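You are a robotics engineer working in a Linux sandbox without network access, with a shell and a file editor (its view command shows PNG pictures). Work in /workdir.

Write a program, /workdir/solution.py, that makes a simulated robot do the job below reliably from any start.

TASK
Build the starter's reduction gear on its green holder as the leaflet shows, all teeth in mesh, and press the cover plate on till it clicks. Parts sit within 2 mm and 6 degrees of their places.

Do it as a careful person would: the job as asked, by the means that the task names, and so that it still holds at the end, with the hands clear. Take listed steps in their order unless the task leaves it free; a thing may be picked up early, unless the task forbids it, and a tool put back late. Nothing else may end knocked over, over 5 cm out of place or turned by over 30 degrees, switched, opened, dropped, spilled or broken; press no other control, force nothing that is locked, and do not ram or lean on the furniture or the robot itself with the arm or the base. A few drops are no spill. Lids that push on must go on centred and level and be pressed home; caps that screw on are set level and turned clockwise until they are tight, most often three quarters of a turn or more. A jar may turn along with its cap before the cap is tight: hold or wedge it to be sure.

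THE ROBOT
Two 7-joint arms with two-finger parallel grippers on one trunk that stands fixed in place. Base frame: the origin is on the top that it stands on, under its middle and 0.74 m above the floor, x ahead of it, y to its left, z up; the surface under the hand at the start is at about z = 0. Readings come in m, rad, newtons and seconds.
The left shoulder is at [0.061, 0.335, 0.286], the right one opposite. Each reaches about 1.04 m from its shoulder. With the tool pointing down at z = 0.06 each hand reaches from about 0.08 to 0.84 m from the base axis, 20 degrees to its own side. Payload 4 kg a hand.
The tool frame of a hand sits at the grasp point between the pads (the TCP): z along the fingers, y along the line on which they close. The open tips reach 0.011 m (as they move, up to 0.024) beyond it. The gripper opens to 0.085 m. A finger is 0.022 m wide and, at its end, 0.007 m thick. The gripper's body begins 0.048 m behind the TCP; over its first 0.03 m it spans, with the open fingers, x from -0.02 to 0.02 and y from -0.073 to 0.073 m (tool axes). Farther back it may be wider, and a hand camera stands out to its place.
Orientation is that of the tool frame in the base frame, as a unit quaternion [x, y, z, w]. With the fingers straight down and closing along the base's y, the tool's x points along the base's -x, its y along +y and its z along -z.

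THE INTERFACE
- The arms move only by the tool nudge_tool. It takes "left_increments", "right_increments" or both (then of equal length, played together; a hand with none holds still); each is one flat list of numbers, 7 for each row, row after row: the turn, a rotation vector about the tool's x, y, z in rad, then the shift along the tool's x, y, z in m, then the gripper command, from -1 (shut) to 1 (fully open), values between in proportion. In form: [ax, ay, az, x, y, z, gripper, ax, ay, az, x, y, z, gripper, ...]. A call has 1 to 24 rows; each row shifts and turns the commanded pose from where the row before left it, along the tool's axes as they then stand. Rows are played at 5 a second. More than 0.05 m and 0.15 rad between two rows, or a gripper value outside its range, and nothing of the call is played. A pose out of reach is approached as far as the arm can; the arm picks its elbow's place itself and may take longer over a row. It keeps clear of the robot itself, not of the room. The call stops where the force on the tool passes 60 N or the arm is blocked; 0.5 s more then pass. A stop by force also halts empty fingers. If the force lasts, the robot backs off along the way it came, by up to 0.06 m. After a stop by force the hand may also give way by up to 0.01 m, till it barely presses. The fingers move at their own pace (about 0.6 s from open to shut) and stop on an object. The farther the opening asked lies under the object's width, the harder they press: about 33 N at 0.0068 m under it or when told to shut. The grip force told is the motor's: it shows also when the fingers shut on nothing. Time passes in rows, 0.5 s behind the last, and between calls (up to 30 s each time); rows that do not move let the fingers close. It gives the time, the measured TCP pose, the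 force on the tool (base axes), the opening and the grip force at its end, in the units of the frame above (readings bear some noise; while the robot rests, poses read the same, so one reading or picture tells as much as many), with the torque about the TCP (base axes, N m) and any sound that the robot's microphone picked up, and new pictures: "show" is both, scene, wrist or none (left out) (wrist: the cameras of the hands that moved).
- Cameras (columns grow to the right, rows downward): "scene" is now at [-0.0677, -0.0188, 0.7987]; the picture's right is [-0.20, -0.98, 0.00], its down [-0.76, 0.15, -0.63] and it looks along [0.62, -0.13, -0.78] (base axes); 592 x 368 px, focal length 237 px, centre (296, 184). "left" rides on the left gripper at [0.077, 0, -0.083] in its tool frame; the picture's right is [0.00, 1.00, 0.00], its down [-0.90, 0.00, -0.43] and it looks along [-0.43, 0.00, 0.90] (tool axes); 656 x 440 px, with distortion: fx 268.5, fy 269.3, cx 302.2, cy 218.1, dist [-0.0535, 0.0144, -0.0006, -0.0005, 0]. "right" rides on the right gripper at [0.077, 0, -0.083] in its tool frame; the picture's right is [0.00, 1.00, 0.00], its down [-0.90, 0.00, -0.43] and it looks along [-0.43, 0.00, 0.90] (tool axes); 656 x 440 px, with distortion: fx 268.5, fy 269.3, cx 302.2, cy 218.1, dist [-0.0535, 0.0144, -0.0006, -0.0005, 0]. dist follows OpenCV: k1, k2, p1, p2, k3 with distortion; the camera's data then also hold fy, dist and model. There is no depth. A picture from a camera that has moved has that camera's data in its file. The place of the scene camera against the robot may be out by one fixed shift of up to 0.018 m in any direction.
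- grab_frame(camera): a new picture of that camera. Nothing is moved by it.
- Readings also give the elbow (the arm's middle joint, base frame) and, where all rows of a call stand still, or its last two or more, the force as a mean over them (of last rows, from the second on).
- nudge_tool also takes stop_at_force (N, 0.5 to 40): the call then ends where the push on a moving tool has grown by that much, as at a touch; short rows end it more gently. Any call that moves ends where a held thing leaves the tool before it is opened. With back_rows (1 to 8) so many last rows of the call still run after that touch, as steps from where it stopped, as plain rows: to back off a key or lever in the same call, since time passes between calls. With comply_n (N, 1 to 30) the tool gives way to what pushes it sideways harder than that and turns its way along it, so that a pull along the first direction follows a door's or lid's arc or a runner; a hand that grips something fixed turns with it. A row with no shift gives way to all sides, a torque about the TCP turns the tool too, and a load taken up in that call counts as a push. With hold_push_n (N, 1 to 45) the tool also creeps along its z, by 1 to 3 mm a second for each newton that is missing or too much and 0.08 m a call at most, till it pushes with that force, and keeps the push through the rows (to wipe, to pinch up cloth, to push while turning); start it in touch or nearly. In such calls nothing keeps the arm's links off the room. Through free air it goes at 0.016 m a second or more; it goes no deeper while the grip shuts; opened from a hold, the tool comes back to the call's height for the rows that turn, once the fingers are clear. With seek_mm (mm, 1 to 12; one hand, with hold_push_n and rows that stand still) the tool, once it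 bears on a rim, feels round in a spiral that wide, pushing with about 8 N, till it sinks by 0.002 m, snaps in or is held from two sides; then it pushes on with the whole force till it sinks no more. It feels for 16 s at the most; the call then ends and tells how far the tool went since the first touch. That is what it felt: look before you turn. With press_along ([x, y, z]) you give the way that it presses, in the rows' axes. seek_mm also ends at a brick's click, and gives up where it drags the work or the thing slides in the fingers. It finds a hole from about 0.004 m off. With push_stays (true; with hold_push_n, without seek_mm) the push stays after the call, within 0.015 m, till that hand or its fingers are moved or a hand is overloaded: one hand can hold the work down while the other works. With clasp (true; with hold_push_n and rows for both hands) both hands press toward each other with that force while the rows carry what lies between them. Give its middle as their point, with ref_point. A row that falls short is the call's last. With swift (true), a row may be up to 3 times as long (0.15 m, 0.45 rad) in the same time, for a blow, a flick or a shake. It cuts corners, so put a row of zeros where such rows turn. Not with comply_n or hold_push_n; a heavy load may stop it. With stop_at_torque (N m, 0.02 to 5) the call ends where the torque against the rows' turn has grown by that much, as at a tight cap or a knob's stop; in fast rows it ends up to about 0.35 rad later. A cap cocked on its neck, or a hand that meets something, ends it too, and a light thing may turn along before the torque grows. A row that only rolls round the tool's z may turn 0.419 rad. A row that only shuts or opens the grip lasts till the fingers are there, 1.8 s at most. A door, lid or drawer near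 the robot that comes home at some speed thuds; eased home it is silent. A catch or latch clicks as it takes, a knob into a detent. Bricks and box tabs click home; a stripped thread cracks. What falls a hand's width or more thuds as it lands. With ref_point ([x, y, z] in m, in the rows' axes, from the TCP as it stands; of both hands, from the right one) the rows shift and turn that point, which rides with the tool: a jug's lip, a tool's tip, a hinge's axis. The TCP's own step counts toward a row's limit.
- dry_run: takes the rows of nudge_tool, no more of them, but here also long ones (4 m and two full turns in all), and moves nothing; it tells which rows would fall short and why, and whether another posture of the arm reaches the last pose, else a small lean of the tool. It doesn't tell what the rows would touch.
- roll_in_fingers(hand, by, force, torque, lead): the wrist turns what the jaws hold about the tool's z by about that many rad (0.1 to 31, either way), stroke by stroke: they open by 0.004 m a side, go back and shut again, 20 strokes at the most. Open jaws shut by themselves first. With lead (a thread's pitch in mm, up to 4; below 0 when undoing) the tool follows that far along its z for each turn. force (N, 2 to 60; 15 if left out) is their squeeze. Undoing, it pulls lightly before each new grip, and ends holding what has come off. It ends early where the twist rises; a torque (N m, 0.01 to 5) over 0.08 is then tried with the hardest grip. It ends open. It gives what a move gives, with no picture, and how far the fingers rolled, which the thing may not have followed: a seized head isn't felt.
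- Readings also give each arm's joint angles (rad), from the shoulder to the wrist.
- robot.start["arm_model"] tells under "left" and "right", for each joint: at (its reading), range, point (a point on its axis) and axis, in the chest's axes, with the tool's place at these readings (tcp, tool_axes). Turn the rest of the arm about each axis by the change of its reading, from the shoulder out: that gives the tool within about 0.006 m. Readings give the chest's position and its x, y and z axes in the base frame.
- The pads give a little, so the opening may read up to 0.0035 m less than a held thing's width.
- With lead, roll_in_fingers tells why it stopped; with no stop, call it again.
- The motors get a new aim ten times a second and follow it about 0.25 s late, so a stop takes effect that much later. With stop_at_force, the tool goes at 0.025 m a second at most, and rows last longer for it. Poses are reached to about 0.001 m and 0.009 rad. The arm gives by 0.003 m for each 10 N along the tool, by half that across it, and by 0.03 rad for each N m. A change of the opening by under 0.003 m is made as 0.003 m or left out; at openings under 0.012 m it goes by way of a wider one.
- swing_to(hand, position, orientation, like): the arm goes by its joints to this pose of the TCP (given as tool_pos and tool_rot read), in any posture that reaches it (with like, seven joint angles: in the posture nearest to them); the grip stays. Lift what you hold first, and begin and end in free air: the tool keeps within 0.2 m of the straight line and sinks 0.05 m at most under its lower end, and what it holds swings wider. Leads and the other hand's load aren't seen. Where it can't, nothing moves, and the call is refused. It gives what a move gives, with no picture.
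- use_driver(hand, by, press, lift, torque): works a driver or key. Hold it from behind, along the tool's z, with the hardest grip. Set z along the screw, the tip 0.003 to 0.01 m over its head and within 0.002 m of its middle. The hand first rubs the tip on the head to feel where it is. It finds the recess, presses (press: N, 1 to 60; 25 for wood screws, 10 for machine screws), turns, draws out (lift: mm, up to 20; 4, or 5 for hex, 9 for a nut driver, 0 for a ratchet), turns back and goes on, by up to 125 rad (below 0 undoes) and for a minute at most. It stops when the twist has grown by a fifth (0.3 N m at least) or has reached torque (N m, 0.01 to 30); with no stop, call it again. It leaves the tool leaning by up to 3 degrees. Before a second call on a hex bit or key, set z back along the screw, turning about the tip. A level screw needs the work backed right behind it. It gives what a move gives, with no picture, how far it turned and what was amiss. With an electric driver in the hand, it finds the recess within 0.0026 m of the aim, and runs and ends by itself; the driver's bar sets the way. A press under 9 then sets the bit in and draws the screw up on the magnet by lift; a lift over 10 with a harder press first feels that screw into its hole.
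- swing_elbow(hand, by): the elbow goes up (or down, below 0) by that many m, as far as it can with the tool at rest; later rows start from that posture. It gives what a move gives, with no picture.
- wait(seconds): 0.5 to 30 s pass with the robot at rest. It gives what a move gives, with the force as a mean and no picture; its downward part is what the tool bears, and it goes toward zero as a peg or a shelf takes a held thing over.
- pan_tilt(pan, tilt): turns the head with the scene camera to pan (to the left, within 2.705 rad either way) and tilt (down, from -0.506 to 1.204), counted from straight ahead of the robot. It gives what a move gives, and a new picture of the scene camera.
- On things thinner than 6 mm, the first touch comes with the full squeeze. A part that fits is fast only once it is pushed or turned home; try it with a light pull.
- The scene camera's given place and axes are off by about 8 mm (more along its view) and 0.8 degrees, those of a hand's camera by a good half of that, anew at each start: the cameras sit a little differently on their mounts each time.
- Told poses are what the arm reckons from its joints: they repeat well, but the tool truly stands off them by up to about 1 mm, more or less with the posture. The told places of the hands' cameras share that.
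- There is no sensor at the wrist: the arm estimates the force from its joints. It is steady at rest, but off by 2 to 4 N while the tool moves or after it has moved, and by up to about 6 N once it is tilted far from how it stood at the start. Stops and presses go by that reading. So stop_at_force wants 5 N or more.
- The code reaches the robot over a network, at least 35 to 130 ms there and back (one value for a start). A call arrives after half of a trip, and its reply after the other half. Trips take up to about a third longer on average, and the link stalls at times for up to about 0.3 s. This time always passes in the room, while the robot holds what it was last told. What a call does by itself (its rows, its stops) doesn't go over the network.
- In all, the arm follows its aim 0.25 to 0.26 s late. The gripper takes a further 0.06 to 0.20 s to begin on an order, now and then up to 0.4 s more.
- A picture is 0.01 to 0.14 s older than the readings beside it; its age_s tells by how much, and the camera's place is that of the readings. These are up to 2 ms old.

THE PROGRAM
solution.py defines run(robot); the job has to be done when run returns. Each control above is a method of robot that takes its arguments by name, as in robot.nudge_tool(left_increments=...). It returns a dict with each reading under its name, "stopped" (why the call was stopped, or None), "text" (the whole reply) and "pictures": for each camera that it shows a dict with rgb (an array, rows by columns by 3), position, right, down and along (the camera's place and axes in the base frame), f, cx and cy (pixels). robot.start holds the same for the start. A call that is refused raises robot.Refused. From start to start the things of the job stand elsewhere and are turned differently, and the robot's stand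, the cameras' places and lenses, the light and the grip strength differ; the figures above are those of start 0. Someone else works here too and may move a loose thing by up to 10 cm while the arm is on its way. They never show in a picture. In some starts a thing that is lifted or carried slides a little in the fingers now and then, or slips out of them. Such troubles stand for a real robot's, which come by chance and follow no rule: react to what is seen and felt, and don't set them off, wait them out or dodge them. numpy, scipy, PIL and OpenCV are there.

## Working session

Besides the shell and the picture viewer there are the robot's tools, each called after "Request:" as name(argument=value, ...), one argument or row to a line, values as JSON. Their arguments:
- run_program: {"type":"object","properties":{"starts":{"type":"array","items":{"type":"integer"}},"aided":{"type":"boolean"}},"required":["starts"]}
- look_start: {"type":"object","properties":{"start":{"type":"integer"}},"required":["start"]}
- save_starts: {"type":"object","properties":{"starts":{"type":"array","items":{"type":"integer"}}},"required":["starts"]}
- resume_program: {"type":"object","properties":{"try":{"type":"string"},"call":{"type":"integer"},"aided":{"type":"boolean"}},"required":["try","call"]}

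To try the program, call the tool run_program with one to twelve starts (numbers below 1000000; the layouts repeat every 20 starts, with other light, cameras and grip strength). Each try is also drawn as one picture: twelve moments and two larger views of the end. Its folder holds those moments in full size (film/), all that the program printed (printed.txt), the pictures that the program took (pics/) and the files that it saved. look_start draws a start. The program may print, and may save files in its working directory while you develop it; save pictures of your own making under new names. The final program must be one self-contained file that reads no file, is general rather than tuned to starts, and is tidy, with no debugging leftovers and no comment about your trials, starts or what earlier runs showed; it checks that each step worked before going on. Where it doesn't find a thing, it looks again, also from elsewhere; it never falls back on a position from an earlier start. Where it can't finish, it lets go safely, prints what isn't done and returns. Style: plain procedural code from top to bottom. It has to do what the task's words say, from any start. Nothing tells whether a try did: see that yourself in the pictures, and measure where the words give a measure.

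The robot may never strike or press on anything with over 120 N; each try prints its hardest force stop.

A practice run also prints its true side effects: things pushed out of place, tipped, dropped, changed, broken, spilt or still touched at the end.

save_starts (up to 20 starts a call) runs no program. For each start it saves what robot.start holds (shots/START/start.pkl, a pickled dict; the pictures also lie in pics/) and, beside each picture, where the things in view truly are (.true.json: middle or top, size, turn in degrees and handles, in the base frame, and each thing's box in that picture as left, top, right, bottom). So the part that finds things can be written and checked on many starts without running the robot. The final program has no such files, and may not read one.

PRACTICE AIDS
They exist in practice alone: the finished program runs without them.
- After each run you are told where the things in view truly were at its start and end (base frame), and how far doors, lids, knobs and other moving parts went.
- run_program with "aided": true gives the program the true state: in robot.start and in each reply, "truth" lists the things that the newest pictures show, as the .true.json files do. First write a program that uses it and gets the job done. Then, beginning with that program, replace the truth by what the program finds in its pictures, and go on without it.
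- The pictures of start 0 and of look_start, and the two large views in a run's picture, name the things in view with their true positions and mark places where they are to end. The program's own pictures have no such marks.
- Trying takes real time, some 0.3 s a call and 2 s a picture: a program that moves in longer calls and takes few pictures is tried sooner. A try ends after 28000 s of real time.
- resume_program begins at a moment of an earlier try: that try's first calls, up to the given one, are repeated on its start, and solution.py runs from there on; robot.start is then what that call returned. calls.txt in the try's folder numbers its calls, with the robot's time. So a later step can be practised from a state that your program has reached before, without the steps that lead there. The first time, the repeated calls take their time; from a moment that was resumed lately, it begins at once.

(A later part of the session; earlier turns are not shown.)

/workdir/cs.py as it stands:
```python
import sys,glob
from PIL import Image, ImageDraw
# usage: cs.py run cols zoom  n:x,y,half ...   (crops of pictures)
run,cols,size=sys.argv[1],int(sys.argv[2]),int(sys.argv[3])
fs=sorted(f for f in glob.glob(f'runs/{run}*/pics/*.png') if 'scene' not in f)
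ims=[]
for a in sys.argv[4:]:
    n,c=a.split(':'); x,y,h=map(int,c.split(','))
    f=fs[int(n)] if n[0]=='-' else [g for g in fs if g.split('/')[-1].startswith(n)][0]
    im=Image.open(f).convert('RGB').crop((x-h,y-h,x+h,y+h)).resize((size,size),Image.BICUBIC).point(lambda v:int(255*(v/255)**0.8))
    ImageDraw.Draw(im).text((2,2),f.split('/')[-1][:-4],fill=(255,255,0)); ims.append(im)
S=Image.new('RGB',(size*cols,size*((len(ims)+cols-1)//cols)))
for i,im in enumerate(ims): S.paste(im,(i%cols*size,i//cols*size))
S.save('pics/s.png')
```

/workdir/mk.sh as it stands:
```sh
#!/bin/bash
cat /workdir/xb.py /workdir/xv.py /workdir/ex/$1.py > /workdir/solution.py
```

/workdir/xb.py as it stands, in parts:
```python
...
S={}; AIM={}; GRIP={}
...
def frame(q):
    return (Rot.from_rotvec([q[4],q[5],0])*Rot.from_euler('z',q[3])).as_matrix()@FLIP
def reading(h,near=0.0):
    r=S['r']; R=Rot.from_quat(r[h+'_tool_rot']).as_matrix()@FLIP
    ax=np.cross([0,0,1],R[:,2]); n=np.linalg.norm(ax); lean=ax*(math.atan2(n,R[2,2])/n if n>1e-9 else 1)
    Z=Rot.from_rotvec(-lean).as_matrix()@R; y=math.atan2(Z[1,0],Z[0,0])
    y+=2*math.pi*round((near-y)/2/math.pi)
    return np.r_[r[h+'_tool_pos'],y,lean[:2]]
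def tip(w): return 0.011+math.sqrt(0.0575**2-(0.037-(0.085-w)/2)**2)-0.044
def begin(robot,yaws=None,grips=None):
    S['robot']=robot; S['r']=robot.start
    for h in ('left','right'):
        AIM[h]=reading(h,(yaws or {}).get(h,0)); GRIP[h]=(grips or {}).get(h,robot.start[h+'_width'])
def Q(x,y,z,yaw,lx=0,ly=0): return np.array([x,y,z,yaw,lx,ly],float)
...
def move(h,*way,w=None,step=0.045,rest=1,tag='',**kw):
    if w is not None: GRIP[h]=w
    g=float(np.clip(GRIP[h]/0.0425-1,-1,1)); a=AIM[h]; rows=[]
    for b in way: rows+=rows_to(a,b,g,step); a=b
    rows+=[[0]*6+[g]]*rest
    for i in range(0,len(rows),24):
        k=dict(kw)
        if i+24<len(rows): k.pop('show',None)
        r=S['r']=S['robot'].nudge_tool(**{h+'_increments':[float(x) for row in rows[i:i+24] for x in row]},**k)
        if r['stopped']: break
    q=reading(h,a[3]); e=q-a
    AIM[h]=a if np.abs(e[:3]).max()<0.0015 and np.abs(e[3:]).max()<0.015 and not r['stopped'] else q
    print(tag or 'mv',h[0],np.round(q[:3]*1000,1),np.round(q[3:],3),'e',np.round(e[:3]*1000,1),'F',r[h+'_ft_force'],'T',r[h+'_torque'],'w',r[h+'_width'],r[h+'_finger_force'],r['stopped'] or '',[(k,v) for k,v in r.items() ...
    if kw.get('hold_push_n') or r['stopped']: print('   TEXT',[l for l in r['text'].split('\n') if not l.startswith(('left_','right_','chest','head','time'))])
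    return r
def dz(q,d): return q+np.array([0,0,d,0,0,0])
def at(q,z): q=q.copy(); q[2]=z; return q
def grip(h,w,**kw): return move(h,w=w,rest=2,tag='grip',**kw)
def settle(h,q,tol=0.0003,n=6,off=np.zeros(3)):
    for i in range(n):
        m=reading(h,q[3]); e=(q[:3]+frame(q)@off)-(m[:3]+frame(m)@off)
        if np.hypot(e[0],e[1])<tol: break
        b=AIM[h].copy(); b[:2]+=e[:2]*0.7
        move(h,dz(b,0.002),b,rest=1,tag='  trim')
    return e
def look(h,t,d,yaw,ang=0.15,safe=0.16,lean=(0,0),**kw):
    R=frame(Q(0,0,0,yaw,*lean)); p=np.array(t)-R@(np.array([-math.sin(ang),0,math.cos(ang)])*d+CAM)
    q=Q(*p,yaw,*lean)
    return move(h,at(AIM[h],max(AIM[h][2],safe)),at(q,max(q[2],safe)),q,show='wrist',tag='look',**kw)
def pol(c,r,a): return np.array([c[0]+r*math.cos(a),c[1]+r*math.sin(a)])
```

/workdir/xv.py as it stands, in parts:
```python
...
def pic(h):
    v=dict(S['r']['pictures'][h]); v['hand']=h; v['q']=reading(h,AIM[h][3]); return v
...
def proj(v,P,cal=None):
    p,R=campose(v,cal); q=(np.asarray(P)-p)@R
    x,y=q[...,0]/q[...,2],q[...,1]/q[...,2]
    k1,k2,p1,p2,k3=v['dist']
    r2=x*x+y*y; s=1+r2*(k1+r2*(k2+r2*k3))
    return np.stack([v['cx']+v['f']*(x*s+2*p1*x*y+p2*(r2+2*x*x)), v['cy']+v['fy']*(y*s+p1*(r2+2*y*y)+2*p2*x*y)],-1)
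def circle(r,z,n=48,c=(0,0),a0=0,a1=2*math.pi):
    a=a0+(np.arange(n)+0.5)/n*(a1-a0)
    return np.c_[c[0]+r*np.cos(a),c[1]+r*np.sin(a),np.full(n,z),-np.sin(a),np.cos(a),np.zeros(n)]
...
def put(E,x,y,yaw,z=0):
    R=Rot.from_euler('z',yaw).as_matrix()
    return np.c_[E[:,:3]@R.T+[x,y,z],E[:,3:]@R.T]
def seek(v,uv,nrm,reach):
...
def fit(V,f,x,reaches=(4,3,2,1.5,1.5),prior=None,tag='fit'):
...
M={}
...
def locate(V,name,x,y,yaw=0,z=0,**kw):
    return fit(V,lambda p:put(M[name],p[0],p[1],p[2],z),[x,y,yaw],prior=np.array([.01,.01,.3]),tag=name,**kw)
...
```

View /workdir/pics/s.png

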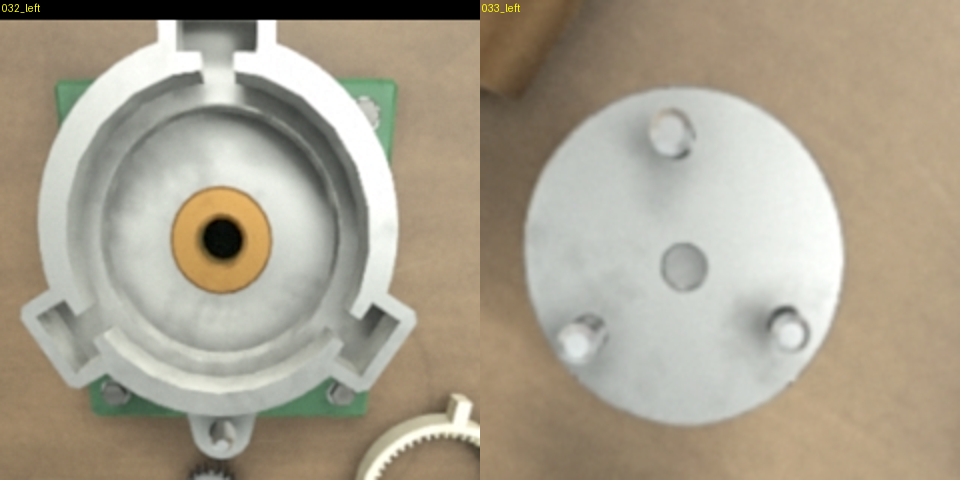

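```bash
cd /workdir; cat > ex/e3.py <<'E'
def run(robot):
    begin(robot,{'left':0.6,'right':-1})
    h='left'
    c=(0.50394,0.29613); cy=1.7038
    H=(0.35709,-0.03868)
    q=Q(*c,0.058+tip(0.052),cy-math.pi/2)
    move(h,at(AIM[h],0.15),at(q,0.15),dz(q,0.035),w=0.066,show='wrist')
    settle(h,dz(q,0.035),0.0005,n=3)
    move(h,q,step=0.01,stop_at_force=10,show='wrist')
    grip(h,0.04,show='wrist')
    g=reading(h,q[3])
    move(h,dz(q,0.12),step=0.02,show='wrist',rest=2)
    t=Q(*H,q[2]+0.075,q[3])
    move(h,at(t,q[2]+0.12),t,show='wrist',rest=2)
    settle(h,t,0.0005,n=3)
    move(h,at(t,q[2]+0.036),step=0.004,stop_at_force=8,show='wrist')
    grip(h,0.060,show='wrist')
    look(h,(*H,0.092),0.135,0,ang=0.0,w=0.085)
    fit([pic(h)],lambda p:put(M['carrier'],*p),[*H,cy,0.010])
E
./mk.sh e3
```

```text
(no output)
```

Request:
resume_program(
  try="010_start0",
  call=25,
)

```text
start 0: the program ran to its end; ended at 71 s after 12 calls; force stops 0; side effects: none; picture: runs/011_start0/film.png
truly, at the start (base frame, m): gear case middle [0.328, 0.108, 0.022], turned -125.0 degrees; planet carrier middle [0.504, 0.296, 0.04], turned 7.0 degrees; ring gear middle [0.463, 0.056, 0.007], turned -96.0 degrees; sun gear middle [0.463, 0.144, 0.08], turned -95.0 degrees; planet bush middle [0.37, -0.158, 0.006], turned -1.0 degrees; planet gear middle [0.467, -0.048, 0.006], turned 75.0 degrees; planet bush middle [0.322, -0.183, 0.006], turned -165.0 degrees; planet gear middle [0.243, -0.255, 0.006], turned -161.0 degrees; gear damper middle [0.26, -0.311, 0.007], turned 170.0 degrees; planet gear middle [0.406, -0.19, 0.006], turned 170.0 degrees; cover plate middle [0.462, -0.367, 0.007], turned -30.0 degrees; wooden shaft block middle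 [0.466, 0.184, 0.032], turned -95.0 degrees; gear leaflet middle [0.625, -0.002, 0.133], turned -91.0 degrees; end cover middle [0.462, 0.435, 0.024], turned -100.0 degrees; blue regulator middle [0.352, 0.421, 0.01], turned -102.0 degrees
truly, at the end (base frame, m): gear case middle [0.364, -0.04, 0.07], turned -90.0 degrees; planet carrier middle [0.357, -0.04, 0.051], turned 3.0 degrees; ring gear middle [0.463, 0.056, 0.007], turned -96.0 degrees; sun gear middle [0.463, 0.144, 0.08], turned -95.0 degrees; planet bush middle [0.37, -0.158, 0.006], turned -1.0 degrees; planet gear middle [0.467, -0.048, 0.006], turned 75.0 degrees; planet bush middle [0.322, -0.183, 0.006], turned -165.0 degrees; planet gear middle [0.243, -0.255, 0.006], turned -161.0 degrees; gear damper middle [0.26, -0.311, 0.007], turned 170.0 degrees; planet gear middle [0.406, -0.19, 0.006], turned 170.0 degrees; cover plate middle [0.462, -0.367, 0.007], turned -30.0 degrees; gear leaflet middle [0.625, -0.002, 0.133], turned -91.0 degrees; wooden shaft block middle [0.466, 0.184, 0.032], turned -95.0 degrees
mv l [503.8 295.1 113.7] [ 0.136  0.006 -0.006] e [-0.1 -1.  -0. ] F [0.2, 0.1, 0.7] T [-0.03, 0.0, -0.09] w 0.0666 0.0  
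  trim l [504.1 296.4 113.9] [ 0.136  0.006 -0.006] e [ 0.1 -0.5  0.2] F [-0.4, 0.1, 0.9] T [0.01, -0.12, -0.11] w 0.0666 0.0  
mv l [503.6 295.1  78.5] [ 0.136  0.006 -0.006] e [-0.3 -1.  -0.2] F [2.7, 0.2, 2.2] T [-0.05, 0.48, -0.05] w 0.0666 0.0  
grip l [503.6 295.2  78.7] [ 0.136  0.006 -0.006] e [-0.3 -0.9 -0. ] F [1.9, 0.6, 2.5] T [-0.09, 0.38, -0.02] w 0.0518 32.8  
mv l [504.2 295.2 198.7] [ 0.136  0.006 -0.006] e [ 0.3 -0.9 -0. ] F [2.4, 0.8, -0.3] T [-0.1, 0.27, 0.03] w 0.0518 32.7  
mv l [358.  -39.6 152.9] [ 0.134  0.    -0.004] e [ 0.9 -0.9 -0.8] F [-0.4, -1.7, -1.9] T [0.34, -0.06, -0.01] w 0.0518 32.5  
  trim l [357.9 -39.4 152.7] [ 0.134  0.    -0.004] e [ 1.4 -1.4 -1. ] F [1.7, -0.2, -2.2] T [0.03, 0.28, -0.04] w 0.0518 32.8  
  trim l [357.2 -37.9 152.6] [ 0.134  0.    -0.004] e [ 1.3 -0.4 -1.1] F [2.9, 2.3, -1.3] T [-0.23, 0.56, -0.03] w 0.0518 32.3  
  trim l [356.7 -38.9 152.6] [ 0.134  0.    -0.004] e [ 0.9 -0.8 -1.1] F [2.0, 0.4, 0.3] T [-0.15, 0.24, -0.08] w 0.0518 33.0  
mv l [357.6 -39.6 113.7] [ 0.134  0.    -0.002] e [ 0.5 -0.9 -1. ] F [-0.2, 2.3, -1.9] T [-0.24, 0.05, 0.12] w 0.0518 32.9  
grip l [358.  -39.8 114.2] [ 0.134  0.    -0.004] e [ 0.9 -1.1 -0.5] F [-0.3, -0.8, -0.2] T [0.16, -0.01, 0.08] w 0.0605 0.0  
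look l [435.4 -39.8 143.4] [0.002 0.002 0.   ] e [ 1.3 -1.1 -0.6] F [0.6, -0.8, 1.4] T [0.12, 0.2, -0.08] w 0.0851 0.0  
fit [ 356.3   -38.85 1655.85    7.34] rms 0.45 med 0.23 good 0.97
```

```bash
cd /workdir; tail -1 runs/011_start0/calls.txt; python - <<'E'
import re
s=open('xb.py').read()
s=s.replace("    AIM[h]=a if np.abs(e[:3]).max()<0.0015 and np.abs(e[3:]).max()<0.015 and not r['stopped'] else q\n",
"    AIM[h]=a if np.abs(e[:3]).max()<0.0025 and np.abs(e[3:]).max()<0.02 and not r['stopped'] else q\n    if way and not r['stopped'] and not kw.get('stop_at_force') and AIM[h] is a: AIM[h]=a+0.3*e\n")
s=s.replace("        b=AIM[h].copy(); b[:2]+=e[:2]*0.7\n        move(h,dz(b,0.002),b,rest=1,tag='  trim')","        b=q.copy(); b[:2]+=e[:2]*0.3\n        move(h,dz(b,0.002),b,rest=1,tag='  trim')")
open('xb.py','w').write(s)
E
cat > ex/e4.py <<'E'
def run(robot):
    begin(robot,{'left':0.0,'right':-1})
    move('left',Q(0.35,0.35,0.3,0.5))
    h='right'
    H=(0.357,-0.039)
    look(h,(*H,0.092),0.135,-0.5,ang=0.0,safe=0.2)
    K=fit([pic(h)],lambda p:put(M['case'],*p),[*H,0,0.048])
    look(h,(0.227,-0.09,0.014),0.10,-0.25,ang=0.0,safe=0.2)
    d=locate([pic(h)],'damper',0.227,-0.09,math.radians(-13))
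    q=Q(d[0],d[1],0.014-0.005+tip(0.012),d[2]-math.pi/2)
    move(h,at(AIM[h],0.07),at(q,0.07),dz(q,0.012),w=0.018,show='wrist')
    settle(h,dz(q,0.012),0.0005,n=3)
    move(h,q,step=0.01,show='wrist')
    grip(h,0.0,show='wrist')
    g=reading(h,q[3])
    off=frame(g).T@(np.array([d[0],d[1],0.014])-g[:3]); print('off',off*1000); off[1]=0
    move(h,at(q,0.16),show='wrist')
    p=pol(K,0.04295,K[2]+math.pi)
    t=Q(*p,0.092+0.014,K[2]-math.pi/2); t[:3]-=frame(t)@off
    move(h,at(t,0.16),dz(t,0.003),show='wrist')
    for dx,dy in [(0,0),(0.8,0),(0,0.8),(-0.8,0),(0,-0.8),(1.3,0),(0,1.3),(-1.3,0),(0,-1.3),(0,0)]:
        u=t+np.array([dx,dy,0,0,0,0])/1000
        move(h,dz(u,0.003))
        a=reading(h,t[3])
        move(h,dz(u,-0.006),step=0.002,stop_at_force=6)
        b=reading(h,t[3])
        print('TRY',dx,dy,'before',np.round((a-t)*1000,1),'after',np.round((b-t)*1000,1),S['r']['stopped'] is not None)
        move(h,dz(u,0.003),step=0.005)
    move(h,show='wrist')
E
./mk.sh e4
```

```text
37 70.5 s nudge_tool
```

Request:
resume_program(
  try="011_start0",
  call=37,
)

```text
start 0: the program ran to its end; ended at 128 s after 42 calls; force stops 1, the hardest at 64 N; side effects: gear damper is still touched; picture: runs/012_start0/film.png
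truly, at the start (base frame, m): gear case middle [0.328, 0.108, 0.022], turned -125.0 degrees; planet carrier middle [0.504, 0.296, 0.04], turned 7.0 degrees; ring gear middle [0.463, 0.056, 0.007], turned -96.0 degrees; sun gear middle [0.463, 0.144, 0.08], turned -95.0 degrees; planet bush middle [0.37, -0.158, 0.006], turned -1.0 degrees; planet gear middle [0.467, -0.048, 0.006], turned 75.0 degrees; planet bush middle [0.322, -0.183, 0.006], turned -165.0 degrees; planet gear middle [0.243, -0.255, 0.006], turned -161.0 degrees; gear damper middle [0.26, -0.311, 0.007], turned 170.0 degrees; planet gear middle [0.406, -0.19, 0.006], turned 170.0 degrees; cover plate middle [0.462, -0.367, 0.007], turned -30.0 degrees; wooden shaft block middle [0.466, 0.184, 0.032], turned -95.0 degrees; gear leaflet middle [0.625, -0.002, 0.133], turned -91.0 degrees; end cover middle [0.462, 0.435, 0.024], turned -100.0 degrees; blue regulator middle [0.352, 0.421, 0.01], turned -102.0 degrees
truly, at the end (base frame, m): gear case middle [0.364, -0.04, 0.07], turned -89.0 degrees; planet carrier middle [0.356, -0.04, 0.051], turned 4.0 degrees; ring gear middle [0.463, 0.056, 0.007], turned -96.0 degrees; sun gear middle [0.463, 0.144, 0.08], turned -95.0 degrees; gear damper middle [0.201, 0.079, 0.007], turned -158.0 degrees; planet bush middle [0.37, -0.158, 0.006], turned -1.0 degrees; planet gear middle [0.467, -0.048, 0.006], turned 75.0 degrees; gear damper middle [0.314, -0.04, 0.102], turned 0.0 degrees; planet bush middle [0.322, -0.183, 0.006], turned -165.0 degrees; planet gear middle [0.243, -0.255, 0.006], turned -161.0 degrees; planet bush middle [0.193, -0.181, 0.006], turned -75.0 degrees; planet gear middle [0.406, -0.19, 0.006], turned 170.0 degrees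; cover plate middle [0.462, -0.367, 0.007], turned -30.0 degrees; wooden shaft block middle [0.466, 0.184, 0.032], turned -95.0 degrees; blue regulator middle [0.352, 0.421, 0.01], turned -102.0 degrees; terminal bush middle [0.297, 0.44, 0.012], turned -90.0 degrees
.4 -37.6 128.6] [-1.565  0.003 -0.008] e [ 0.3 -0.2 -0.2] F [1.7, -0.5, 0.9] T [0.18, 0.06, 0.03] w 0.0083 33.2  
mv r [312.3 -39.1 128.7] [-1.565  0.004 -0.007] e [-0.5 -0.4 -0.1] F [0.7, -0.4, 1.6] T [0.23, 0.04, 0.06] w 0.0083 32.5  
mv r [312.9 -38.1 120.9] [-1.565  0.004 -0.001] e [0.1 0.6 1.1] F [2.7, 0.1, 3.7] T [0.15, -0.2, 0.06] w 0.0083 32.8  
TRY -1.3 0 before [-1.8 -0.4  2.9  2.6  4.3 -7.1] after [-1.2  0.6 -4.9  2.6  4.2 -1.4] False
mv r [312.1 -38.2 129.3] [-1.565  0.006  0.003] e [-0.7  0.5  0.5] F [0.6, 0.8, 0.8] T [-0.09, -0.11, -0.14] w 0.0083 33.0  
mv r [313.9 -39.4 129. ] [-1.574 -0.004  0.004] e [-0.2  0.6  0.2] F [0.7, 1.9, 1.7] T [-0.01, -0.03, 0.0] w 0.0083 32.7  
mv r [313.9 -39.6 124.9] [-1.574 -0.004  0.004] e [-0.2  0.4  5.1] F [1.7, 1.8, 2.0] T [0.09, 0.11, -0.01] w 0.0083 32.6 stopped in row 5 (right hand): the force on the tool changed by as much as was asked; the commanded pose now lies on the row's line, as far along as the tool got 
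   TEXT ["right joints allow a turn about the tool's z of: [4.887, -3.491]", 'stops so far: 1, the hardest at 64 N', "stopped in row 5 (right hand): the force on the tool changed by as much as was asked; the commanded pose now lies on the row's line, as far along as the tool got"]
TRY 0 -1.3 before [-0.2 -0.7  3.2 -5.9 -4.2  4.2] after [-0.2 -0.9 -0.9 -5.9 -4.2  4.2] True
mv r [313.8 -40.6 129.3] [-1.565  0.001 -0.007] e [-0.3 -0.6  0.5] F [1.3, 1.8, 1.2] T [0.11, 0.04, 0.01] w 0.0083 33.4  
mv r [314.2 -39.1 129.1] [-1.565  0.001 -0.007] e [ 0.1 -0.4  0.3] F [1.9, 1.4, 1.1] T [-0.01, 0.05, -0.04] w 0.0083 32.9  
mv r [314.4 -38.8 125.7] [-1.565  0.001 -0.007] e [ 0.3 -0.1  5.9] F [1.9, 1.7, 2.4] T [-0.1, 0.1, 0.06] w 0.0083 32.8 stopped in row 4 (right hand): the force on the tool changed by as much as was asked; the commanded pose now lies on the row's line, as far along as the tool got 
   TEXT ["right joints allow a turn about the tool's z of: [4.887, -3.491]", 'stops so far: 1, the hardest at 64 N', "stopped in row 4 (right hand): the force on the tool changed by as much as was asked; the commanded pose now lies on the row's line, as far along as the tool got"]
TRY 0 0 before [ 0.1 -0.4  3.3  2.6  1.4 -7.1] after [ 0.3 -0.1 -0.1  2.6  1.4 -7.1] True
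mv r [313.9 -39.2 128.8] [-1.565  0.006  0.003] e [-0.2 -0.5  0. ] F [1.7, 1.1, 1.6] T [0.13, 0.08, 0.0] w 0.0083 32.6  
mv r [313.9 -39.1 128.8] [-1.565  0.006  0.003] e [-0.2 -0.2  0. ] F [1.7, 1.1, 1.6] T [0.13, 0.06, 0.01] w 0.0083 32.6
```

```bash
cd /workdir; grep -v TEXT runs/012_start0/printed.txt | cut -c1-190 | head -24; grep TRY runs/012_start0/printed.txt; ls runs/012_start0/pics | grep png | tr '\n' ' '
```

```text
mv l [348.9 350.4 300.3] [ 0.501 -0.    -0.006] e [-1.1  0.4  0.3] F [1.1, 0.8, 0.1] T [-0.09, 0.2, -0.06] w 0.0851 0.0  
look r [423.8 -75.1 143.3] [-0.501  0.     0.   ] e [-0.8  0.8 -0.7] F [0.0, -0.6, 0.2] T [0.17, 0.03, 0.05] w 0.0851 0.1  
fit [357.09 -38.97   3.04  47.75] rms 0.24 med 0.14 good 0.72
look r [ 300.3 -104.2   92.2] [-0.235  0.048 -0.022] e [-1.3  4.9 61.2] F [-1.5, -1.4, 1.4] T [0.05, -0.1, 0.22] w 0.0858 0.0 stopped in row 9 (right hand): the force on the tool passed its 
damper [ 226.56  -89.08 -227.34] rms 0.18 med 0.14 good 0.89
mv r [228.3 -88.   45.2] [-1.803 -0.01   0.003] e [ 1.7  1.1 -0.3] F [0.5, -0.6, 2.4] T [0.38, -0.06, -0.01] w 0.0176 0.1  
  trim r [228.1 -88.8  45.5] [-1.803 -0.01   0.003] e [2.1 0.6 0. ] F [1.0, -0.2, 1.8] T [0.21, -0.03, 0.13] w 0.0176 0.0  
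  trim r [227.2 -89.1  45.4] [-1.803  0.     0.   ] e [ 1.1  0.1 -0.1] F [0.4, -0.6, 0.9] T [0.39, -0.25, 0.02] w 0.0176 0.0  
  trim r [227.4 -88.9  45.7] [-1.802  0.     0.   ] e [1.  0.2 0.2] F [0.6, -0.5, 1.2] T [0.22, -0.09, 0.01] w 0.0176 0.1  
mv r [226.6 -88.6  33.8] [-1.792  0.     0.   ] e [0.  0.5 0.3] F [0.1, -0.5, 1.8] T [0.21, -0.18, -0.02] w 0.0176 0.0  
grip r [226.6 -88.7  33.8] [-1.795  0.     0.   ] e [0.  0.2 0.2] F [0.2, -0.4, 2.1] T [0.22, -0.18, -0.02] w 0.0083 33.3  
off [-0.3771  0.0463 19.8   ]
mv r [226.3 -88.6 159.9] [-1.792  0.     0.   ] e [-0.3  0.5 -0.1] F [0.0, 0.5, 1.3] T [0.01, -0.03, -0.03] w 0.0083 33.0  
mv r [314.8 -38.7 128.8] [-1.574 -0.003  0.   ] e [0.7 0.  0. ] F [0.6, 0.6, 0.7] T [-0.06, -0.26, 0.09] w 0.0083 33.3  
mv r [314.6 -38.8 128.9] [-1.565 -0.003 -0.   ] e [ 0.5 -0.1  0.1] F [0.8, 0.1, 1.1] T [0.04, -0.12, 0.1] w 0.0083 33.4  
mv r [314.6 -38.6 120.2] [-1.565 -0.003 -0.   ] e [0.5 0.1 0.4] F [1.9, 0.6, 1.1] T [0.04, 0.09, 0.14] w 0.0083 32.4  
TRY 0 0 before [ 0.5 -0.1  3.1  2.6 -2.8 -0. ] after [ 0.5  0.1 -5.6  2.6 -2.8 -0. ] False
mv r [314.4 -38.5 128.5] [-1.565 -0.003 -0.   ] e [ 0.3  0.2 -0.3] F [0.1, 0.5, 0.0] T [0.04, -0.25, -0.06] w 0.0083 32.8  
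mv r [314.3 -38.6 128.3] [-1.565 -0.003 -0.   ] e [-0.6  0.1 -0.5] F [0.1, 0.6, 0.1] T [0.04, -0.25, -0.06] w 0.0083 33.0  
mv r [314.6 -38.3 119.9] [-1.574  0.006 -0.   ] e [-0.3  0.4  0.1] F [0.5, -0.7, 0.2] T [0.16, -0.21, 0.01] w 0.0083 32.4  
TRY 0.8 0 before [ 0.2  0.1  2.5  2.6 -2.8 -0. ] after [ 0.5  0.4 -5.9 -5.9  5.7 -0. ] False
mv r [314.9 -38.5 128.9] [-1.574  0.006 -0.   ] e [-0.   0.2  0.1] F [0.5, -0.9, 1.8] T [0.25, -0.13, -0.03] w 0.0083 32.7  
mv r [313.8 -38.1 128.8] [-1.574  0.006 -0.   ] e [-0.3 -0.2  0. ] F [0.3, -1.2, 1.8] T [0.35, -0.21, -0.05] w 0.0083 32.8  
mv r [314.1 -38.1 119.6] [-1.565 -0.004  0.001] e [-0.  -0.2 -0.2] F [0.5, -1.3, 1.1] T [0.25, -0.14, 0.19] w 0.0083 32.9  
TRY 0 0 before [ 0.5 -0.1  3.1  2.6 -2.8 -0. ] after [ 0.5  0.1 -5.6  2.6 -2.8 -0. ] False
TRY 0.8 0 before [ 0.2  0.1  2.5  2.6 -2.8 -0. ] after [ 0.5  0.4 -5.9 -5.9  5.7 -0. ] False
TRY 0 0.8 before [-0.3  0.6  3.  -5.9  5.7 -0. ] after [-0.   0.6 -6.2  2.6 -4.2  1.4] False
TRY -0.8 0 before [-0.1 -0.1  2.9  2.6 -1.4  1.4] after [-0.2  0.5 -5.8  2.6 -2.8 -0. ] False
TRY 0 -0.8 before [-0.1 -0.6  3.3  2.6 -1.4  1.4] after [-0.1 -0.1 -0.9  2.6 -4.2  1.4] True
TRY 1.3 0 before [ 1.4 -0.5  3.2 -5.9  5.7 -0. ] after [ 1.3 -0.5 -0.1 -5.9  5.7 -0. ] True
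TRY 0 1.3 before [ 0.4  1.5  2.8  2.6 -4.2  1.4] after [ 0.4  1.3 -0.4  2.6 -4.2  1.4] True
TRY -1.3 0 before [-1.8 -0.4  2.9  2.6  4.3 -7.1] after [-1.2  0.6 -4.9  2.6  4.2 -1.4] False
TRY 0 -1.3 before [-0.2 -0.7  3.2 -5.9 -4.2  4.2] after [-0.2 -0.9 -0.9 -5.9 -4.2  4.2] True
TRY 0 0 before [ 0.1 -0.4  3.3  2.6  1.4 -7.1] after [ 0.3 -0.1 -0.1  2.6  1.4 -7.1] True
053_left.png 055_right.png 057_right.png 058_right.png 063_right.png 064_right.png 066_right.png 067_right.png 104_right.png 
```

```bash
cd /workdir; tail -1 runs/012_start0/calls.txt; cat > ex/e5.py <<'E'
def run(robot):
    begin(robot,{'left':0.5,'right':-1.5},{'right':0})
    h='right'
    t=Q(0.3141,-0.0387,0.1258,-1.568)
    for dx,dy in [(0,-1),(1.5,0),(0,1.5),(-1,-1),(0,0)]:
        u=t+np.array([dx,dy,0,0,0,0])/1000
        move(h,dz(u,0.003))
        move(h,dz(u,-0.006),step=0.002,stop_at_force=5)
        b=reading(h,t[3])
        print('TRY',dx,dy,'after',np.round((b-t)*1000,1),S['r']['stopped'] is not None)
        if S['r']['stopped']:
            t0=S['r']['time']
            move(h,hold_push_n=8,seek_mm=3,rest=2,show='wrist')
            b=reading(h,t[3]); AIM[h]=b
            print('SEEK after',np.round((b-t)*1000,1),S['r']['time']-t0)
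        if (dx,dy)!=(0,0): move(h,dz(at(AIM[h],t[2]),0.003),step=0.005)
    move(h,at(AIM[h],t[2]-0.008),step=0.002,stop_at_force=8)
    grip(h,0.014,show='wrist')
    move(h,dz(t,0.01),show='wrist')
E
./mk.sh e5
```

```text
79 127.8 s nudge_tool
```

Request:
resume_program(
  try="012_start0",
  call=79,
)

```text
start 0: the program ran to its end; ended at 179 s after 21 calls; force stops 1, the hardest at 64 N; side effects: none; picture: runs/013_start0/film.png
truly, at the start (base frame, m): gear case middle [0.328, 0.108, 0.022], turned -125.0 degrees; planet carrier middle [0.504, 0.296, 0.04], turned 7.0 degrees; ring gear middle [0.463, 0.056, 0.007], turned -96.0 degrees; sun gear middle [0.463, 0.144, 0.08], turned -95.0 degrees; planet bush middle [0.37, -0.158, 0.006], turned -1.0 degrees; planet gear middle [0.467, -0.048, 0.006], turned 75.0 degrees; planet bush middle [0.322, -0.183, 0.006], turned -165.0 degrees; planet gear middle [0.243, -0.255, 0.006], turned -161.0 degrees; gear damper middle [0.26, -0.311, 0.007], turned 170.0 degrees; planet gear middle [0.406, -0.19, 0.006], turned 170.0 degrees; cover plate middle [0.462, -0.367, 0.007], turned -30.0 degrees; wooden shaft block middle [0.466, 0.184, 0.032], turned -95.0 degrees; gear leaflet middle [0.625, -0.002, 0.133], turned -91.0 degrees; end cover middle [0.462, 0.435, 0.024], turned -100.0 degrees; blue regulator middle [0.352, 0.421, 0.01], turned -102.0 degrees
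truly, at the end (base frame, m): gear case middle [0.363, -0.04, 0.07], turned -90.0 degrees; planet carrier middle [0.356, -0.04, 0.051], turned 2.0 degrees; ring gear middle [0.463, 0.056, 0.007], turned -96.0 degrees; sun gear middle [0.463, 0.144, 0.08], turned -95.0 degrees; gear damper middle [0.201, 0.079, 0.007], turned -158.0 degrees; planet bush middle [0.37, -0.158, 0.006], turned -1.0 degrees; planet gear middle [0.467, -0.048, 0.006], turned 75.0 degrees; gear damper middle [0.314, -0.04, 0.085], turned 0.0 degrees; planet bush middle [0.322, -0.183, 0.006], turned -165.0 degrees; planet gear middle [0.243, -0.255, 0.006], turned -161.0 degrees; planet bush middle [0.193, -0.181, 0.006], turned -75.0 degrees; planet gear middle [0.406, -0.19, 0.006], turned 170.0 degrees; cover plate middle [0.462, -0.367, 0.007], turned -30.0 degrees; wooden shaft block middle [0.466, 0.184, 0.032], turned -95.0 degrees; blue regulator middle [0.352, 0.421, 0.01], turned -102.0 degrees; terminal bush middle [0.297, 0.44, 0.012], turned -90.0 degrees
-0.2  0.   2.8  2.8] True
mv r [313.1 -38.4 116.7] [-1.569  0.003 -0.008] e [ 0.2  2.  -8.9] F [2.2, 0.1, 1.3] T [0.25, 0.01, 0.08] w 0.008 33.5 stopped in row 2 (right hand): it sank and bears again, or is held from two sides; the commanded pose is now the measured one 
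   TEXT ["right joints allow a turn about the tool's z of: [4.887, -3.491]", 'the right tool went since the first touch: [0.0002, 0.0017, -0.0089]', 'stops so far: 1, the hardest at 64 N', 'stopped in row 2 (right hand): it sank and bears again, or is held from two sides; the commanded pose is now the measured one']
SEEK after [-1.   0.3 -9.1 -1.4  2.8 -8.5] 5.5
mv r [313.  -38.8 128.9] [-1.569  0.003 -0.008] e [-0.1 -0.4  0.1] F [0.7, 0.9, -1.0] T [0.07, -0.01, 0.01] w 0.008 32.9  
mv r [314.1 -38.7 128.6] [-1.568  0.003  0.   ] e [ 0.   0.  -0.2] F [0.3, 0.3, -0.2] T [0.09, -0.09, -0.09] w 0.008 32.7  
mv r [313.9 -38.9 124.3] [-1.568  0.003  0.   ] e [-0.2 -0.2  4.5] F [0.3, -0.2, 0.8] T [0.17, -0.22, 0.12] w 0.008 33.2 stopped in row 4 (right hand): the force on the tool changed by as much as was asked; the commanded pose now lies on the row's line, as far along as the tool got 
   TEXT ["right joints allow a turn about the tool's z of: [4.887, -3.491]", 'stops so far: 1, the hardest at 64 N', "stopped in row 4 (right hand): the force on the tool changed by as much as was asked; the commanded pose now lies on the row's line, as far along as the tool got"]
TRY 0 0 after [-0.2 -0.2 -1.5  0.   2.8  0. ] True
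mv r [312.6 -38.4 116.9] [-1.579  0.001 -0.018] e [-1.3  0.5 -7.4] F [3.4, 0.4, 2.3] T [0.01, 0.01, 0.2] w 0.008 32.0 stopped in row 2 (right hand): it sank and bears again, or is held from two sides; the commanded pose is now the measured one 
   TEXT ["right joints allow a turn about the tool's z of: [4.887, -3.491]", 'the right tool went since the first touch: [-0.0015, -0.0001, 0.0001]', 'stops so far: 1, the hardest at 64 N', 'stopped in row 2 (right hand): it sank and bears again, or is held from two sides; the commanded pose is now the measured one']
SEEK after [ -1.5   0.3  -8.9 -11.3   1.3 -18.4] 7.699999999999989
mv r [312.5 -38.4 116.8] [-1.578 -0.    -0.02 ] e [-0.1  0.  -1. ] F [4.3, 0.2, 1.5] T [0.02, -0.01, 0.2] w 0.008 32.9  
grip r [311.5 -38.1 116.7] [-1.578 -0.    -0.02 ] e [-1.1  0.3 -1.1] F [1.2, -0.3, 1.2] T [0.13, -0.02, 0.19] w 0.0144 0.1  
mv r [314.  -39.2 135.7] [-1.568 -0.     0.003] e [-0.1 -0.5 -0.1] F [0.2, 0.2, 1.3] T [0.0, -0.17, -0.27] w 0.0144 0.2
```

```bash
cd /workdir; grep -E "TRY|SEEK|TEXT|grip" runs/013_start0/printed.txt | grep -v "stopped in row" | cut -c1-420;  ls runs/013_start0/pics | grep png | tr '\n' ' '
```

```text
TRY 0 -1 after [-0.3 -0.5 -5.6  2.9 -4.3  4.2] False
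TRY 1.5 0 after [ 1.6 -0.1  0.1  2.9 -4.3  4.2] True
SEEK after [-1.1  1.3 -9.  -2.8 -1.4 -9.9] 9.599999999999994
TRY 0 1.5 after [-0.2  1.4 -1.4 -2.8  0.  -2.8] True
SEEK after [ -1.5  -0.3  -8.8  -8.5  11.3 -22.7] 7.599999999999994
TRY -1 -1 after [-1.2 -1.7 -0.2  0.   2.8  2.8] True
SEEK after [-1.   0.3 -9.1 -1.4  2.8 -8.5] 5.5
TRY 0 0 after [-0.2 -0.2 -1.5  0.   2.8  0. ] True
SEEK after [ -1.5   0.3  -8.9 -11.3   1.3 -18.4] 7.699999999999989
grip r [311.5 -38.1 116.7] [-1.578 -0.    -0.02 ] e [-1.1  0.3 -1.1] F [1.2, -0.3, 1.2] T [0.13, -0.02, 0.19] w 0.0144 0.1  
106_right.png 113_right.png 118_right.png 123_right.png 128_right.png 131_right.png 132_right.png 
```

```bash
cd /workdir; tail -1 runs/013_start0/calls.txt
cat >> xv.py <<'E'
H0=(0.357,-0.039)
def see_case(h,yaw):
    look(h,(*H0,0.092),0.135,yaw,ang=0.0,safe=0.19)
    return fit([pic(h)],lambda p:put(M['case'],*p),[*H0,0,0.048],tag='case')
def see(h,name,x,y,yaw,view,top):
    look(h,(x,y,top),0.22-top,view,ang=0.0,safe=0.19)
    return locate([pic(h)],name,x,y,yaw)
def take(h,name,d,top,depth,width,yaw,spare=0.010,force_w=None):
    q=Q(d[0],d[1],top-depth+tip(width+spare/2),yaw)
    move(h,at(AIM[h],max(AIM[h][2],0.14)),at(q,0.14),dz(q,depth+0.008),w=width+spare,show='wrist')
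    locate([pic(h)],name,*d[:3],reaches=(2,1.5,1.5))
    settle(h,dz(q,depth+0.008),0.0007,n=3)
    move(h,q,step=0.01)
    grip(h,max(0,width-0.008) if force_w is None else force_w,show='wrist')
    g=reading(h,q[3])
    off=frame(g).T@(np.array([d[0],d[1],top])-g[:3]); print('off',off*1000); off[1]=0
    move(h,dz(q,0.01),step=0.005,rest=0)
    move(h,at(q,0.17))
    return off
def insert(h,off,xy,ztop,yaw,depth,seek=3,push=8):
    t=Q(*xy,ztop,yaw); t[:3]-=frame(t)@off
    move(h,at(t,0.17),dz(t,0.003),show='wrist')
    settle(h,dz(t,0.003),0.0005,n=3)
    move(h,dz(t,-depth),step=0.002,stop_at_force=6)
    print('INS',np.round((reading(h,yaw)-t)*1000,1),S['r']['stopped'] is not None)
    if S['r']['stopped'] and seek and reading(h)[2]>t[2]-depth+0.002:
        move(h,hold_push_n=push,seek_mm=seek,rest=2)
        print('SEEK',np.round((reading(h,yaw)-t)*1000,1))
    return t
def leave(h,w):
    grip(h,w,show='wrist'); move(h,at(AIM[h],0.17),step=0.02)
E
cat > ex/e6.py <<'E'
def run(robot):
    begin(robot,{'left':0.5,'right':-1.5})
    move('right',at(AIM['right'],0.25),Q(0.35,-0.4,0.33,-1.5),Q(0.25,-0.55,0.33,-2.0),Q(0.06,-0.61,0.33,-2.8))
    h='left'
    for (x,y,a),pk in (((0.201,0.079,math.radians(-158)),math.radians(60)),((0.26,-0.311,math.radians(170)),math.radians(-60))):
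        K=see_case(h,0.3)
        d=see(h,'damper',x,y,a,0.3,0.014)
        yaw=(d[2]+math.pi/2+0.8)%math.pi-0.8
        off=take(h,'damper',d,0.014,0.005,0.008,yaw)
        insert(h,off,pol(K,0.04295,K[2]+pk),0.092+0.014,(K[2]+pk+math.pi/2+0.8)%math.pi-0.8,0.007)
        leave(h,0.014)
    K=see_case(h,0.3)
    d=see(h,'ring',0.463,0.056,math.radians(-186),1.57,0.014)
E
./mk.sh e6
```

```text
100 178.6 s nudge_tool
```

Request:
resume_program(
  try="013_start0",
  call=100,
)

```text
start 0: the program ran to its end; ended at 238 s after 29 calls; force stops 0; side effects: none; picture: runs/014_start0/film.png
truly, at the start (base frame, m): gear case middle [0.328, 0.108, 0.022], turned -125.0 degrees; planet carrier middle [0.504, 0.296, 0.04], turned 7.0 degrees; ring gear middle [0.463, 0.056, 0.007], turned -96.0 degrees; sun gear middle [0.463, 0.144, 0.08], turned -95.0 degrees; planet bush middle [0.37, -0.158, 0.006], turned -1.0 degrees; planet gear middle [0.467, -0.048, 0.006], turned 75.0 degrees; planet bush middle [0.322, -0.183, 0.006], turned -165.0 degrees; planet gear middle [0.243, -0.255, 0.006], turned -161.0 degrees; gear damper middle [0.26, -0.311, 0.007], turned 170.0 degrees; planet gear middle [0.406, -0.19, 0.006], turned 170.0 degrees; cover plate middle [0.462, -0.367, 0.007], turned -30.0 degrees; wooden shaft block middle [0.466, 0.184, 0.032], turned -95.0 degrees; gear leaflet middle [0.625, -0.002, 0.133], turned -91.0 degrees; end cover middle [0.462, 0.435, 0.024], turned -100.0 degrees; blue regulator middle [0.352, 0.421, 0.01], turned -102.0 degrees
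truly, at the end (base frame, m): gear case middle [0.363, -0.04, 0.07], turned -90.0 degrees; planet carrier middle [0.356, -0.04, 0.051], turned 2.0 degrees; ring gear middle [0.463, 0.056, 0.007], turned -96.0 degrees; sun gear middle [0.463, 0.144, 0.08], turned -95.0 degrees; planet gear middle [0.243, -0.255, 0.006], turned -161.0 degrees; cover plate middle [0.462, -0.367, 0.007], turned -30.0 degrees; wooden shaft block middle [0.466, 0.184, 0.032], turned -95.0 degrees; gear leaflet middle [0.625, -0.002, 0.133], turned -91.0 degrees; end cover middle [0.462, 0.435, 0.024], turned -100.0 degrees; blue regulator middle [0.352, 0.421, 0.01], turned -102.0 degrees; terminal bush middle [0.297, 0.44, 0.012], turned -90.0 degrees; brush box middle [0.35, 0.488, 0.01], turned -75.0 degrees
1  -1.5 118.1] [-0.518  0.004  0.001] e [-0.1  0.5 -0.1] F [0.7, 1.5, 1.3] T [-0.09, 0.23, -0.09] w 0.0141 0.0  
mv l [378.5  -1.6 170.6] [-0.518  0.004 -0.001] e [0.3 0.4 0.6] F [-0.1, -0.4, 0.4] T [0.13, -0.05, -0.03] w 0.0141 0.1  
look l [430.4 -16.2 143.4] [ 0.299  0.003 -0.006] e [-0.2  0.  -0.6] F [0.1, 1.0, 2.1] T [-0.03, 0.04, -0.08] w 0.0141 0.1  
case [356.59 -38.9    0.51  47.65] rms 0.24 med 0.13 good 0.67
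look l [ 333.8 -288.1  137.7] [ 0.301 -0.002 -0.   ] e [0.2 0.1 0.7] F [-0.3, 2.2, 0.7] T [-0.33, 0.04, -0.13] w 0.0141 0.1  
damper [ 260.25 -310.19 2970.46] rms 0.14 med 0.10 good 0.93
mv l [ 260.2 -309.8   47.2] [ 1.394 -0.003  0.   ] e [-0.1  0.4  0.7] F [0.1, 0.6, 0.9] T [0.08, 0.18, -0.17] w 0.0179 0.0  
damper [ 259.88 -311.23 2947.26] rms 0.42 med 0.09 good 0.86
mv l [ 260.6 -310.2   33.7] [ 1.402 -0.003  0.   ] e [ 0.3 -0.   0.2] F [0.5, -0.5, 0.5] T [0.12, 0.12, -0.09] w 0.0179 0.0  
grip l [ 260.5 -310.1   33.5] [ 1.402 -0.003  0.   ] e [ 0.1  0.1 -0.1] F [0.5, -0.5, 0.5] T [0.12, 0.12, -0.1] w 0.0083 32.1  
off [ 0.078   0.2339 19.5002]
mv l [ 259.7 -309.7   43.8] [ 1.402 -0.003  0.   ] e [-0.6  0.5  0.3] F [1.2, 0.8, 0.9] T [-0.04, 0.16, -0.11] w 0.0083 33.2  
mv l [ 259.8 -310.6  170.5] [ 1.402 -0.003  0.   ] e [-0.5 -0.4  0.5] F [0.3, 0.7, 2.2] T [-0.02, 0.02, -0.05] w 0.0083 32.7  
mv l [378.6 -75.6 128.4] [ 0.522 -0.001  0.002] e [ 0.5  0.4 -0.1] F [0.3, 1.1, 2.0] T [-0.13, 0.02, -0.08] w 0.0083 32.8  
  trim l [378.2 -76.7 128.5] [ 0.522 -0.001  0.002] e [ 0.2 -0.5 -0. ] F [-0.4, 1.2, 1.9] T [-0.11, -0.08, -0.08] w 0.0083 32.8  
  trim l [378.5 -75.7 128.6] [ 0.522 -0.001  0.002] e [0.4 0.1 0.1] F [-2.0, 0.8, 2.6] T [-0.11, -0.36, -0.01] w 0.0083 32.9  
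mv l [378.7 -75.9 118.3] [ 0.522 -0.001  0.002] e [ 0.6  0.1 -0.2] F [-0.2, -1.4, 2.9] T [0.22, 0.01, -0.11] w 0.0083 32.6  
INS [ 0.6  0.1 -7.2 -2.1 -0.5  1.9] False
grip l [378.7 -75.9 118.4] [ 0.522 -0.001  0.002] e [ 0.6  0.1 -0.1] F [-0.3, -1.1, 3.0] T [0.23, 0.03, -0.11] w 0.0144 0.0  
mv l [378.4 -75.9 170.2] [ 0.524  0.004 -0.001] e [0.3 0.1 0.2] F [1.2, 0.2, -0.1] T [0.04, 0.19, -0.07] w 0.0144 0.1  
look l [430.1 -16.  144.3] [ 0.301  0.003 -0.006] e [-0.5  0.2  0.3] F [2.0, 1.1, 0.6] T [-0.04, 0.3, 0.0] w 0.0144 0.0  
case [356.54 -38.94   0.78  47.53] rms 0.19 med 0.11 good 0.68
look l [462.6 133.1 137.1] [ 1.569 -0.001  0.001] e [-0.5  0.1  0.1] F [0.1, 1.4, 0.7] T [-0.08, -0.03, -0.2] w 0.0144 0.0  
ring [  463.36    56.09 -3254.74] rms 0.56 med 0.32 good 0.36
```

```bash
cd /workdir; cat > pr.sh <<'E'
#!/bin/bash
grep -vE "^(mv|look|  trim|   TEXT)" /workdir/runs/$1*/printed.txt | cut -c1-170; ls /workdir/runs/$1*/pics | grep png | tr '\n' ' '; tail -1 /workdir/runs/$1*/calls.txt
E
chmod +x pr.sh; ./pr.sh 014
```

```text
case [356.69 -39.2    1.27  47.41] rms 0.22 med 0.11 good 0.67
damper [  200.84    79.98 -2749.84] rms 0.21 med 0.11 good 0.89
numpy/_core/fromnumeric.py:3860: RuntimeWarning: Mean of empty slice.
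  return _methods._mean(a, axis=axis, dtype=dtype,
numpy/_core/_methods.py:144: RuntimeWarning: invalid value encountered in s
  ret = ret.dtype.type(ret / rcount)
damper [  201.26    79.9  -2867.36] rms nan med nan good 0.00
grip l [200.7  80.1  33.2] [ 1.959 -0.004  0.001] e [-0.1  0.1 -0.2] F [0.3, 0.6, 0.5] T [-0.09, 0.04, -0.05] w 0.0 24.2  
off [ 0.0905 -0.1253 19.2003]
INS [-0.1  0.6 -6.9  2.8 -3.4  3. ] False
grip l [378.1  -1.5 118.1] [-0.518  0.004  0.001] e [-0.1  0.5 -0.1] F [0.7, 1.5, 1.3] T [-0.09, 0.23, -0.09] w 0.0141 0.0  
case [356.59 -38.9    0.51  47.65] rms 0.24 med 0.13 good 0.67
damper [ 260.25 -310.19 2970.46] rms 0.14 med 0.10 good 0.93
damper [ 259.88 -311.23 2947.26] rms 0.42 med 0.09 good 0.86
grip l [ 260.5 -310.1   33.5] [ 1.402 -0.003  0.   ] e [ 0.1  0.1 -0.1] F [0.5, -0.5, 0.5] T [0.12, 0.12, -0.1] w 0.0083 32.1  
off [ 0.078   0.2339 19.5002]
INS [ 0.6  0.1 -7.2 -2.1 -0.5  1.9] False
grip l [378.7 -75.9 118.4] [ 0.522 -0.001  0.002] e [ 0.6  0.1 -0.1] F [-0.3, -1.1, 3.0] T [0.23, 0.03, -0.11] w 0.0144 0.0  
case [356.54 -38.94   0.78  47.53] rms 0.19 med 0.11 good 0.68
ring [  463.36    56.09 -3254.74] rms 0.56 med 0.32 good 0.36
134_right.png 136_left.png 138_left.png 139_left.png 142_left.png 146_left.png 149_left.png 152_left.png 153_left.png 154_left.png 157_left.png 160_left.png 164_left.png 167_left.png 168_left.png 129 238.0 s nudge_tool
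```

```bash
cd /workdir; python cs.py 014 4 280 138:302,150,150 139:302,220,150 153:302,250,40 154:302,250,40 157:302,240,70 160:302,240,70 167:302,110,120 168:302,100,80
```

```text
(no output)
```

View /workdir/pics/s.png

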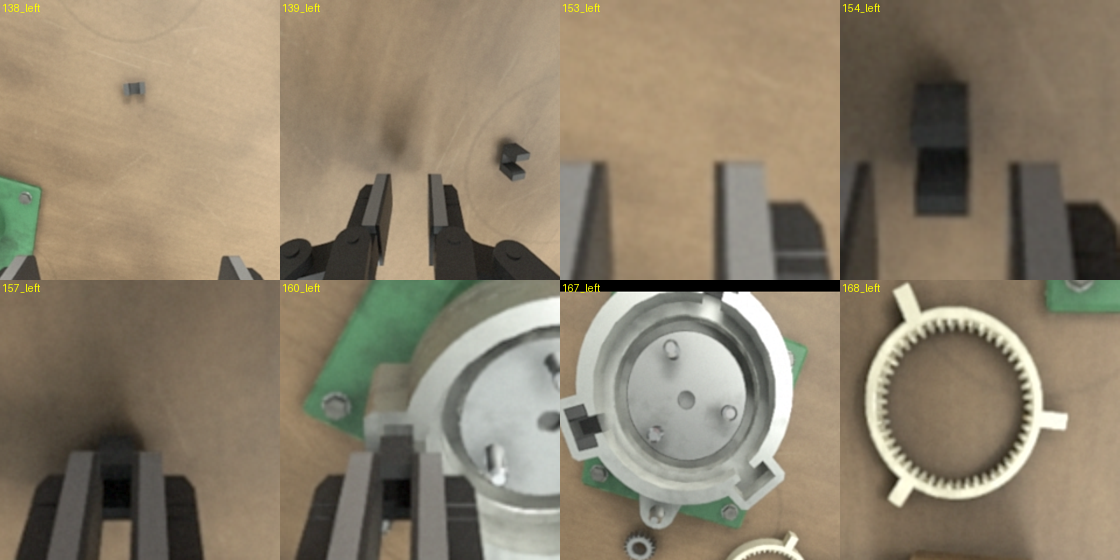

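```bash
cd /workdir; cat > off.py <<'E'
exec(open('/workdir/xb.py').read()); exec(open('/workdir/xv.py').read())
import json,glob
from PIL import Image
def load(f):
    d=json.load(open(f[:-4]+'.json'))
    d={k:(np.array(v) if isinstance(v,list) else v) for k,v in d.items()}
    d['rgb']=np.array(Image.open(f).convert('RGB')); d['name']=f; d['hand']=f[:-4].split('_')[-1]
    return d
def L(run,n): return load([f for f in glob.glob(f'/workdir/runs/{run:03d}*/pics/{n:03d}_*.png') if 'scene' not in f][0])
def overlay(v,E,n=400,col=(255,0,0),margin=8,cal=None):
    uv=proj(v,E[:,:3],cal); c=(uv.max(0)+uv.min(0))/2
    half=(uv.max(0)-uv.min(0)).max()/2+margin; z=n/(2*half)
    im=cv2.warpAffine(v['rgb'],np.array([[z,0,(half-c[0])*z],[0,z,(half-c[1])*z]]),(n,n),flags=cv2.INTER_CUBIC)
    im=(255*(im/255.)**0.75).astype(np.uint8)
    for q in (uv+half-c)*z: cv2.circle(im,(int(q[0]*16),int(q[1]*16)),16,col,-1,cv2.LINE_AA,4)
    return im
def save(ims,cols=3,name='/workdir/pics/s.png'):
    h,w=ims[0].shape[:2]; S=np.zeros((h*((len(ims)+cols-1)//cols),w*cols,3),np.uint8)
    for i,im in enumerate(ims): S[(i//cols)*h:(i//cols+1)*h,(i%cols)*w:(i%cols+1)*w]=im
    Image.fromarray(S).save(name)
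E
python - <<'E'
from off import *
v=L(14,168)
x=locate([v],'ring',0.463,0.056,math.radians(-186))
v2=L(14,167)
c=fit([v2],lambda p:put(M['carrier'],*p),[0.3565,-0.039,1.6,0.011],prior=np.array([.01,.01,.3,1e-6]))
save([overlay(v,put(M['ring'],*x),500),overlay(v2,put(M['carrier'],*c),500)],2)
E
```

```text
ring [  463.36    56.09 -3254.74] rms 0.56 med 0.32 good 0.36
fit [ 356.71  -38.64 1571.17   11.  ] rms 0.49 med 0.25 good 0.81
```

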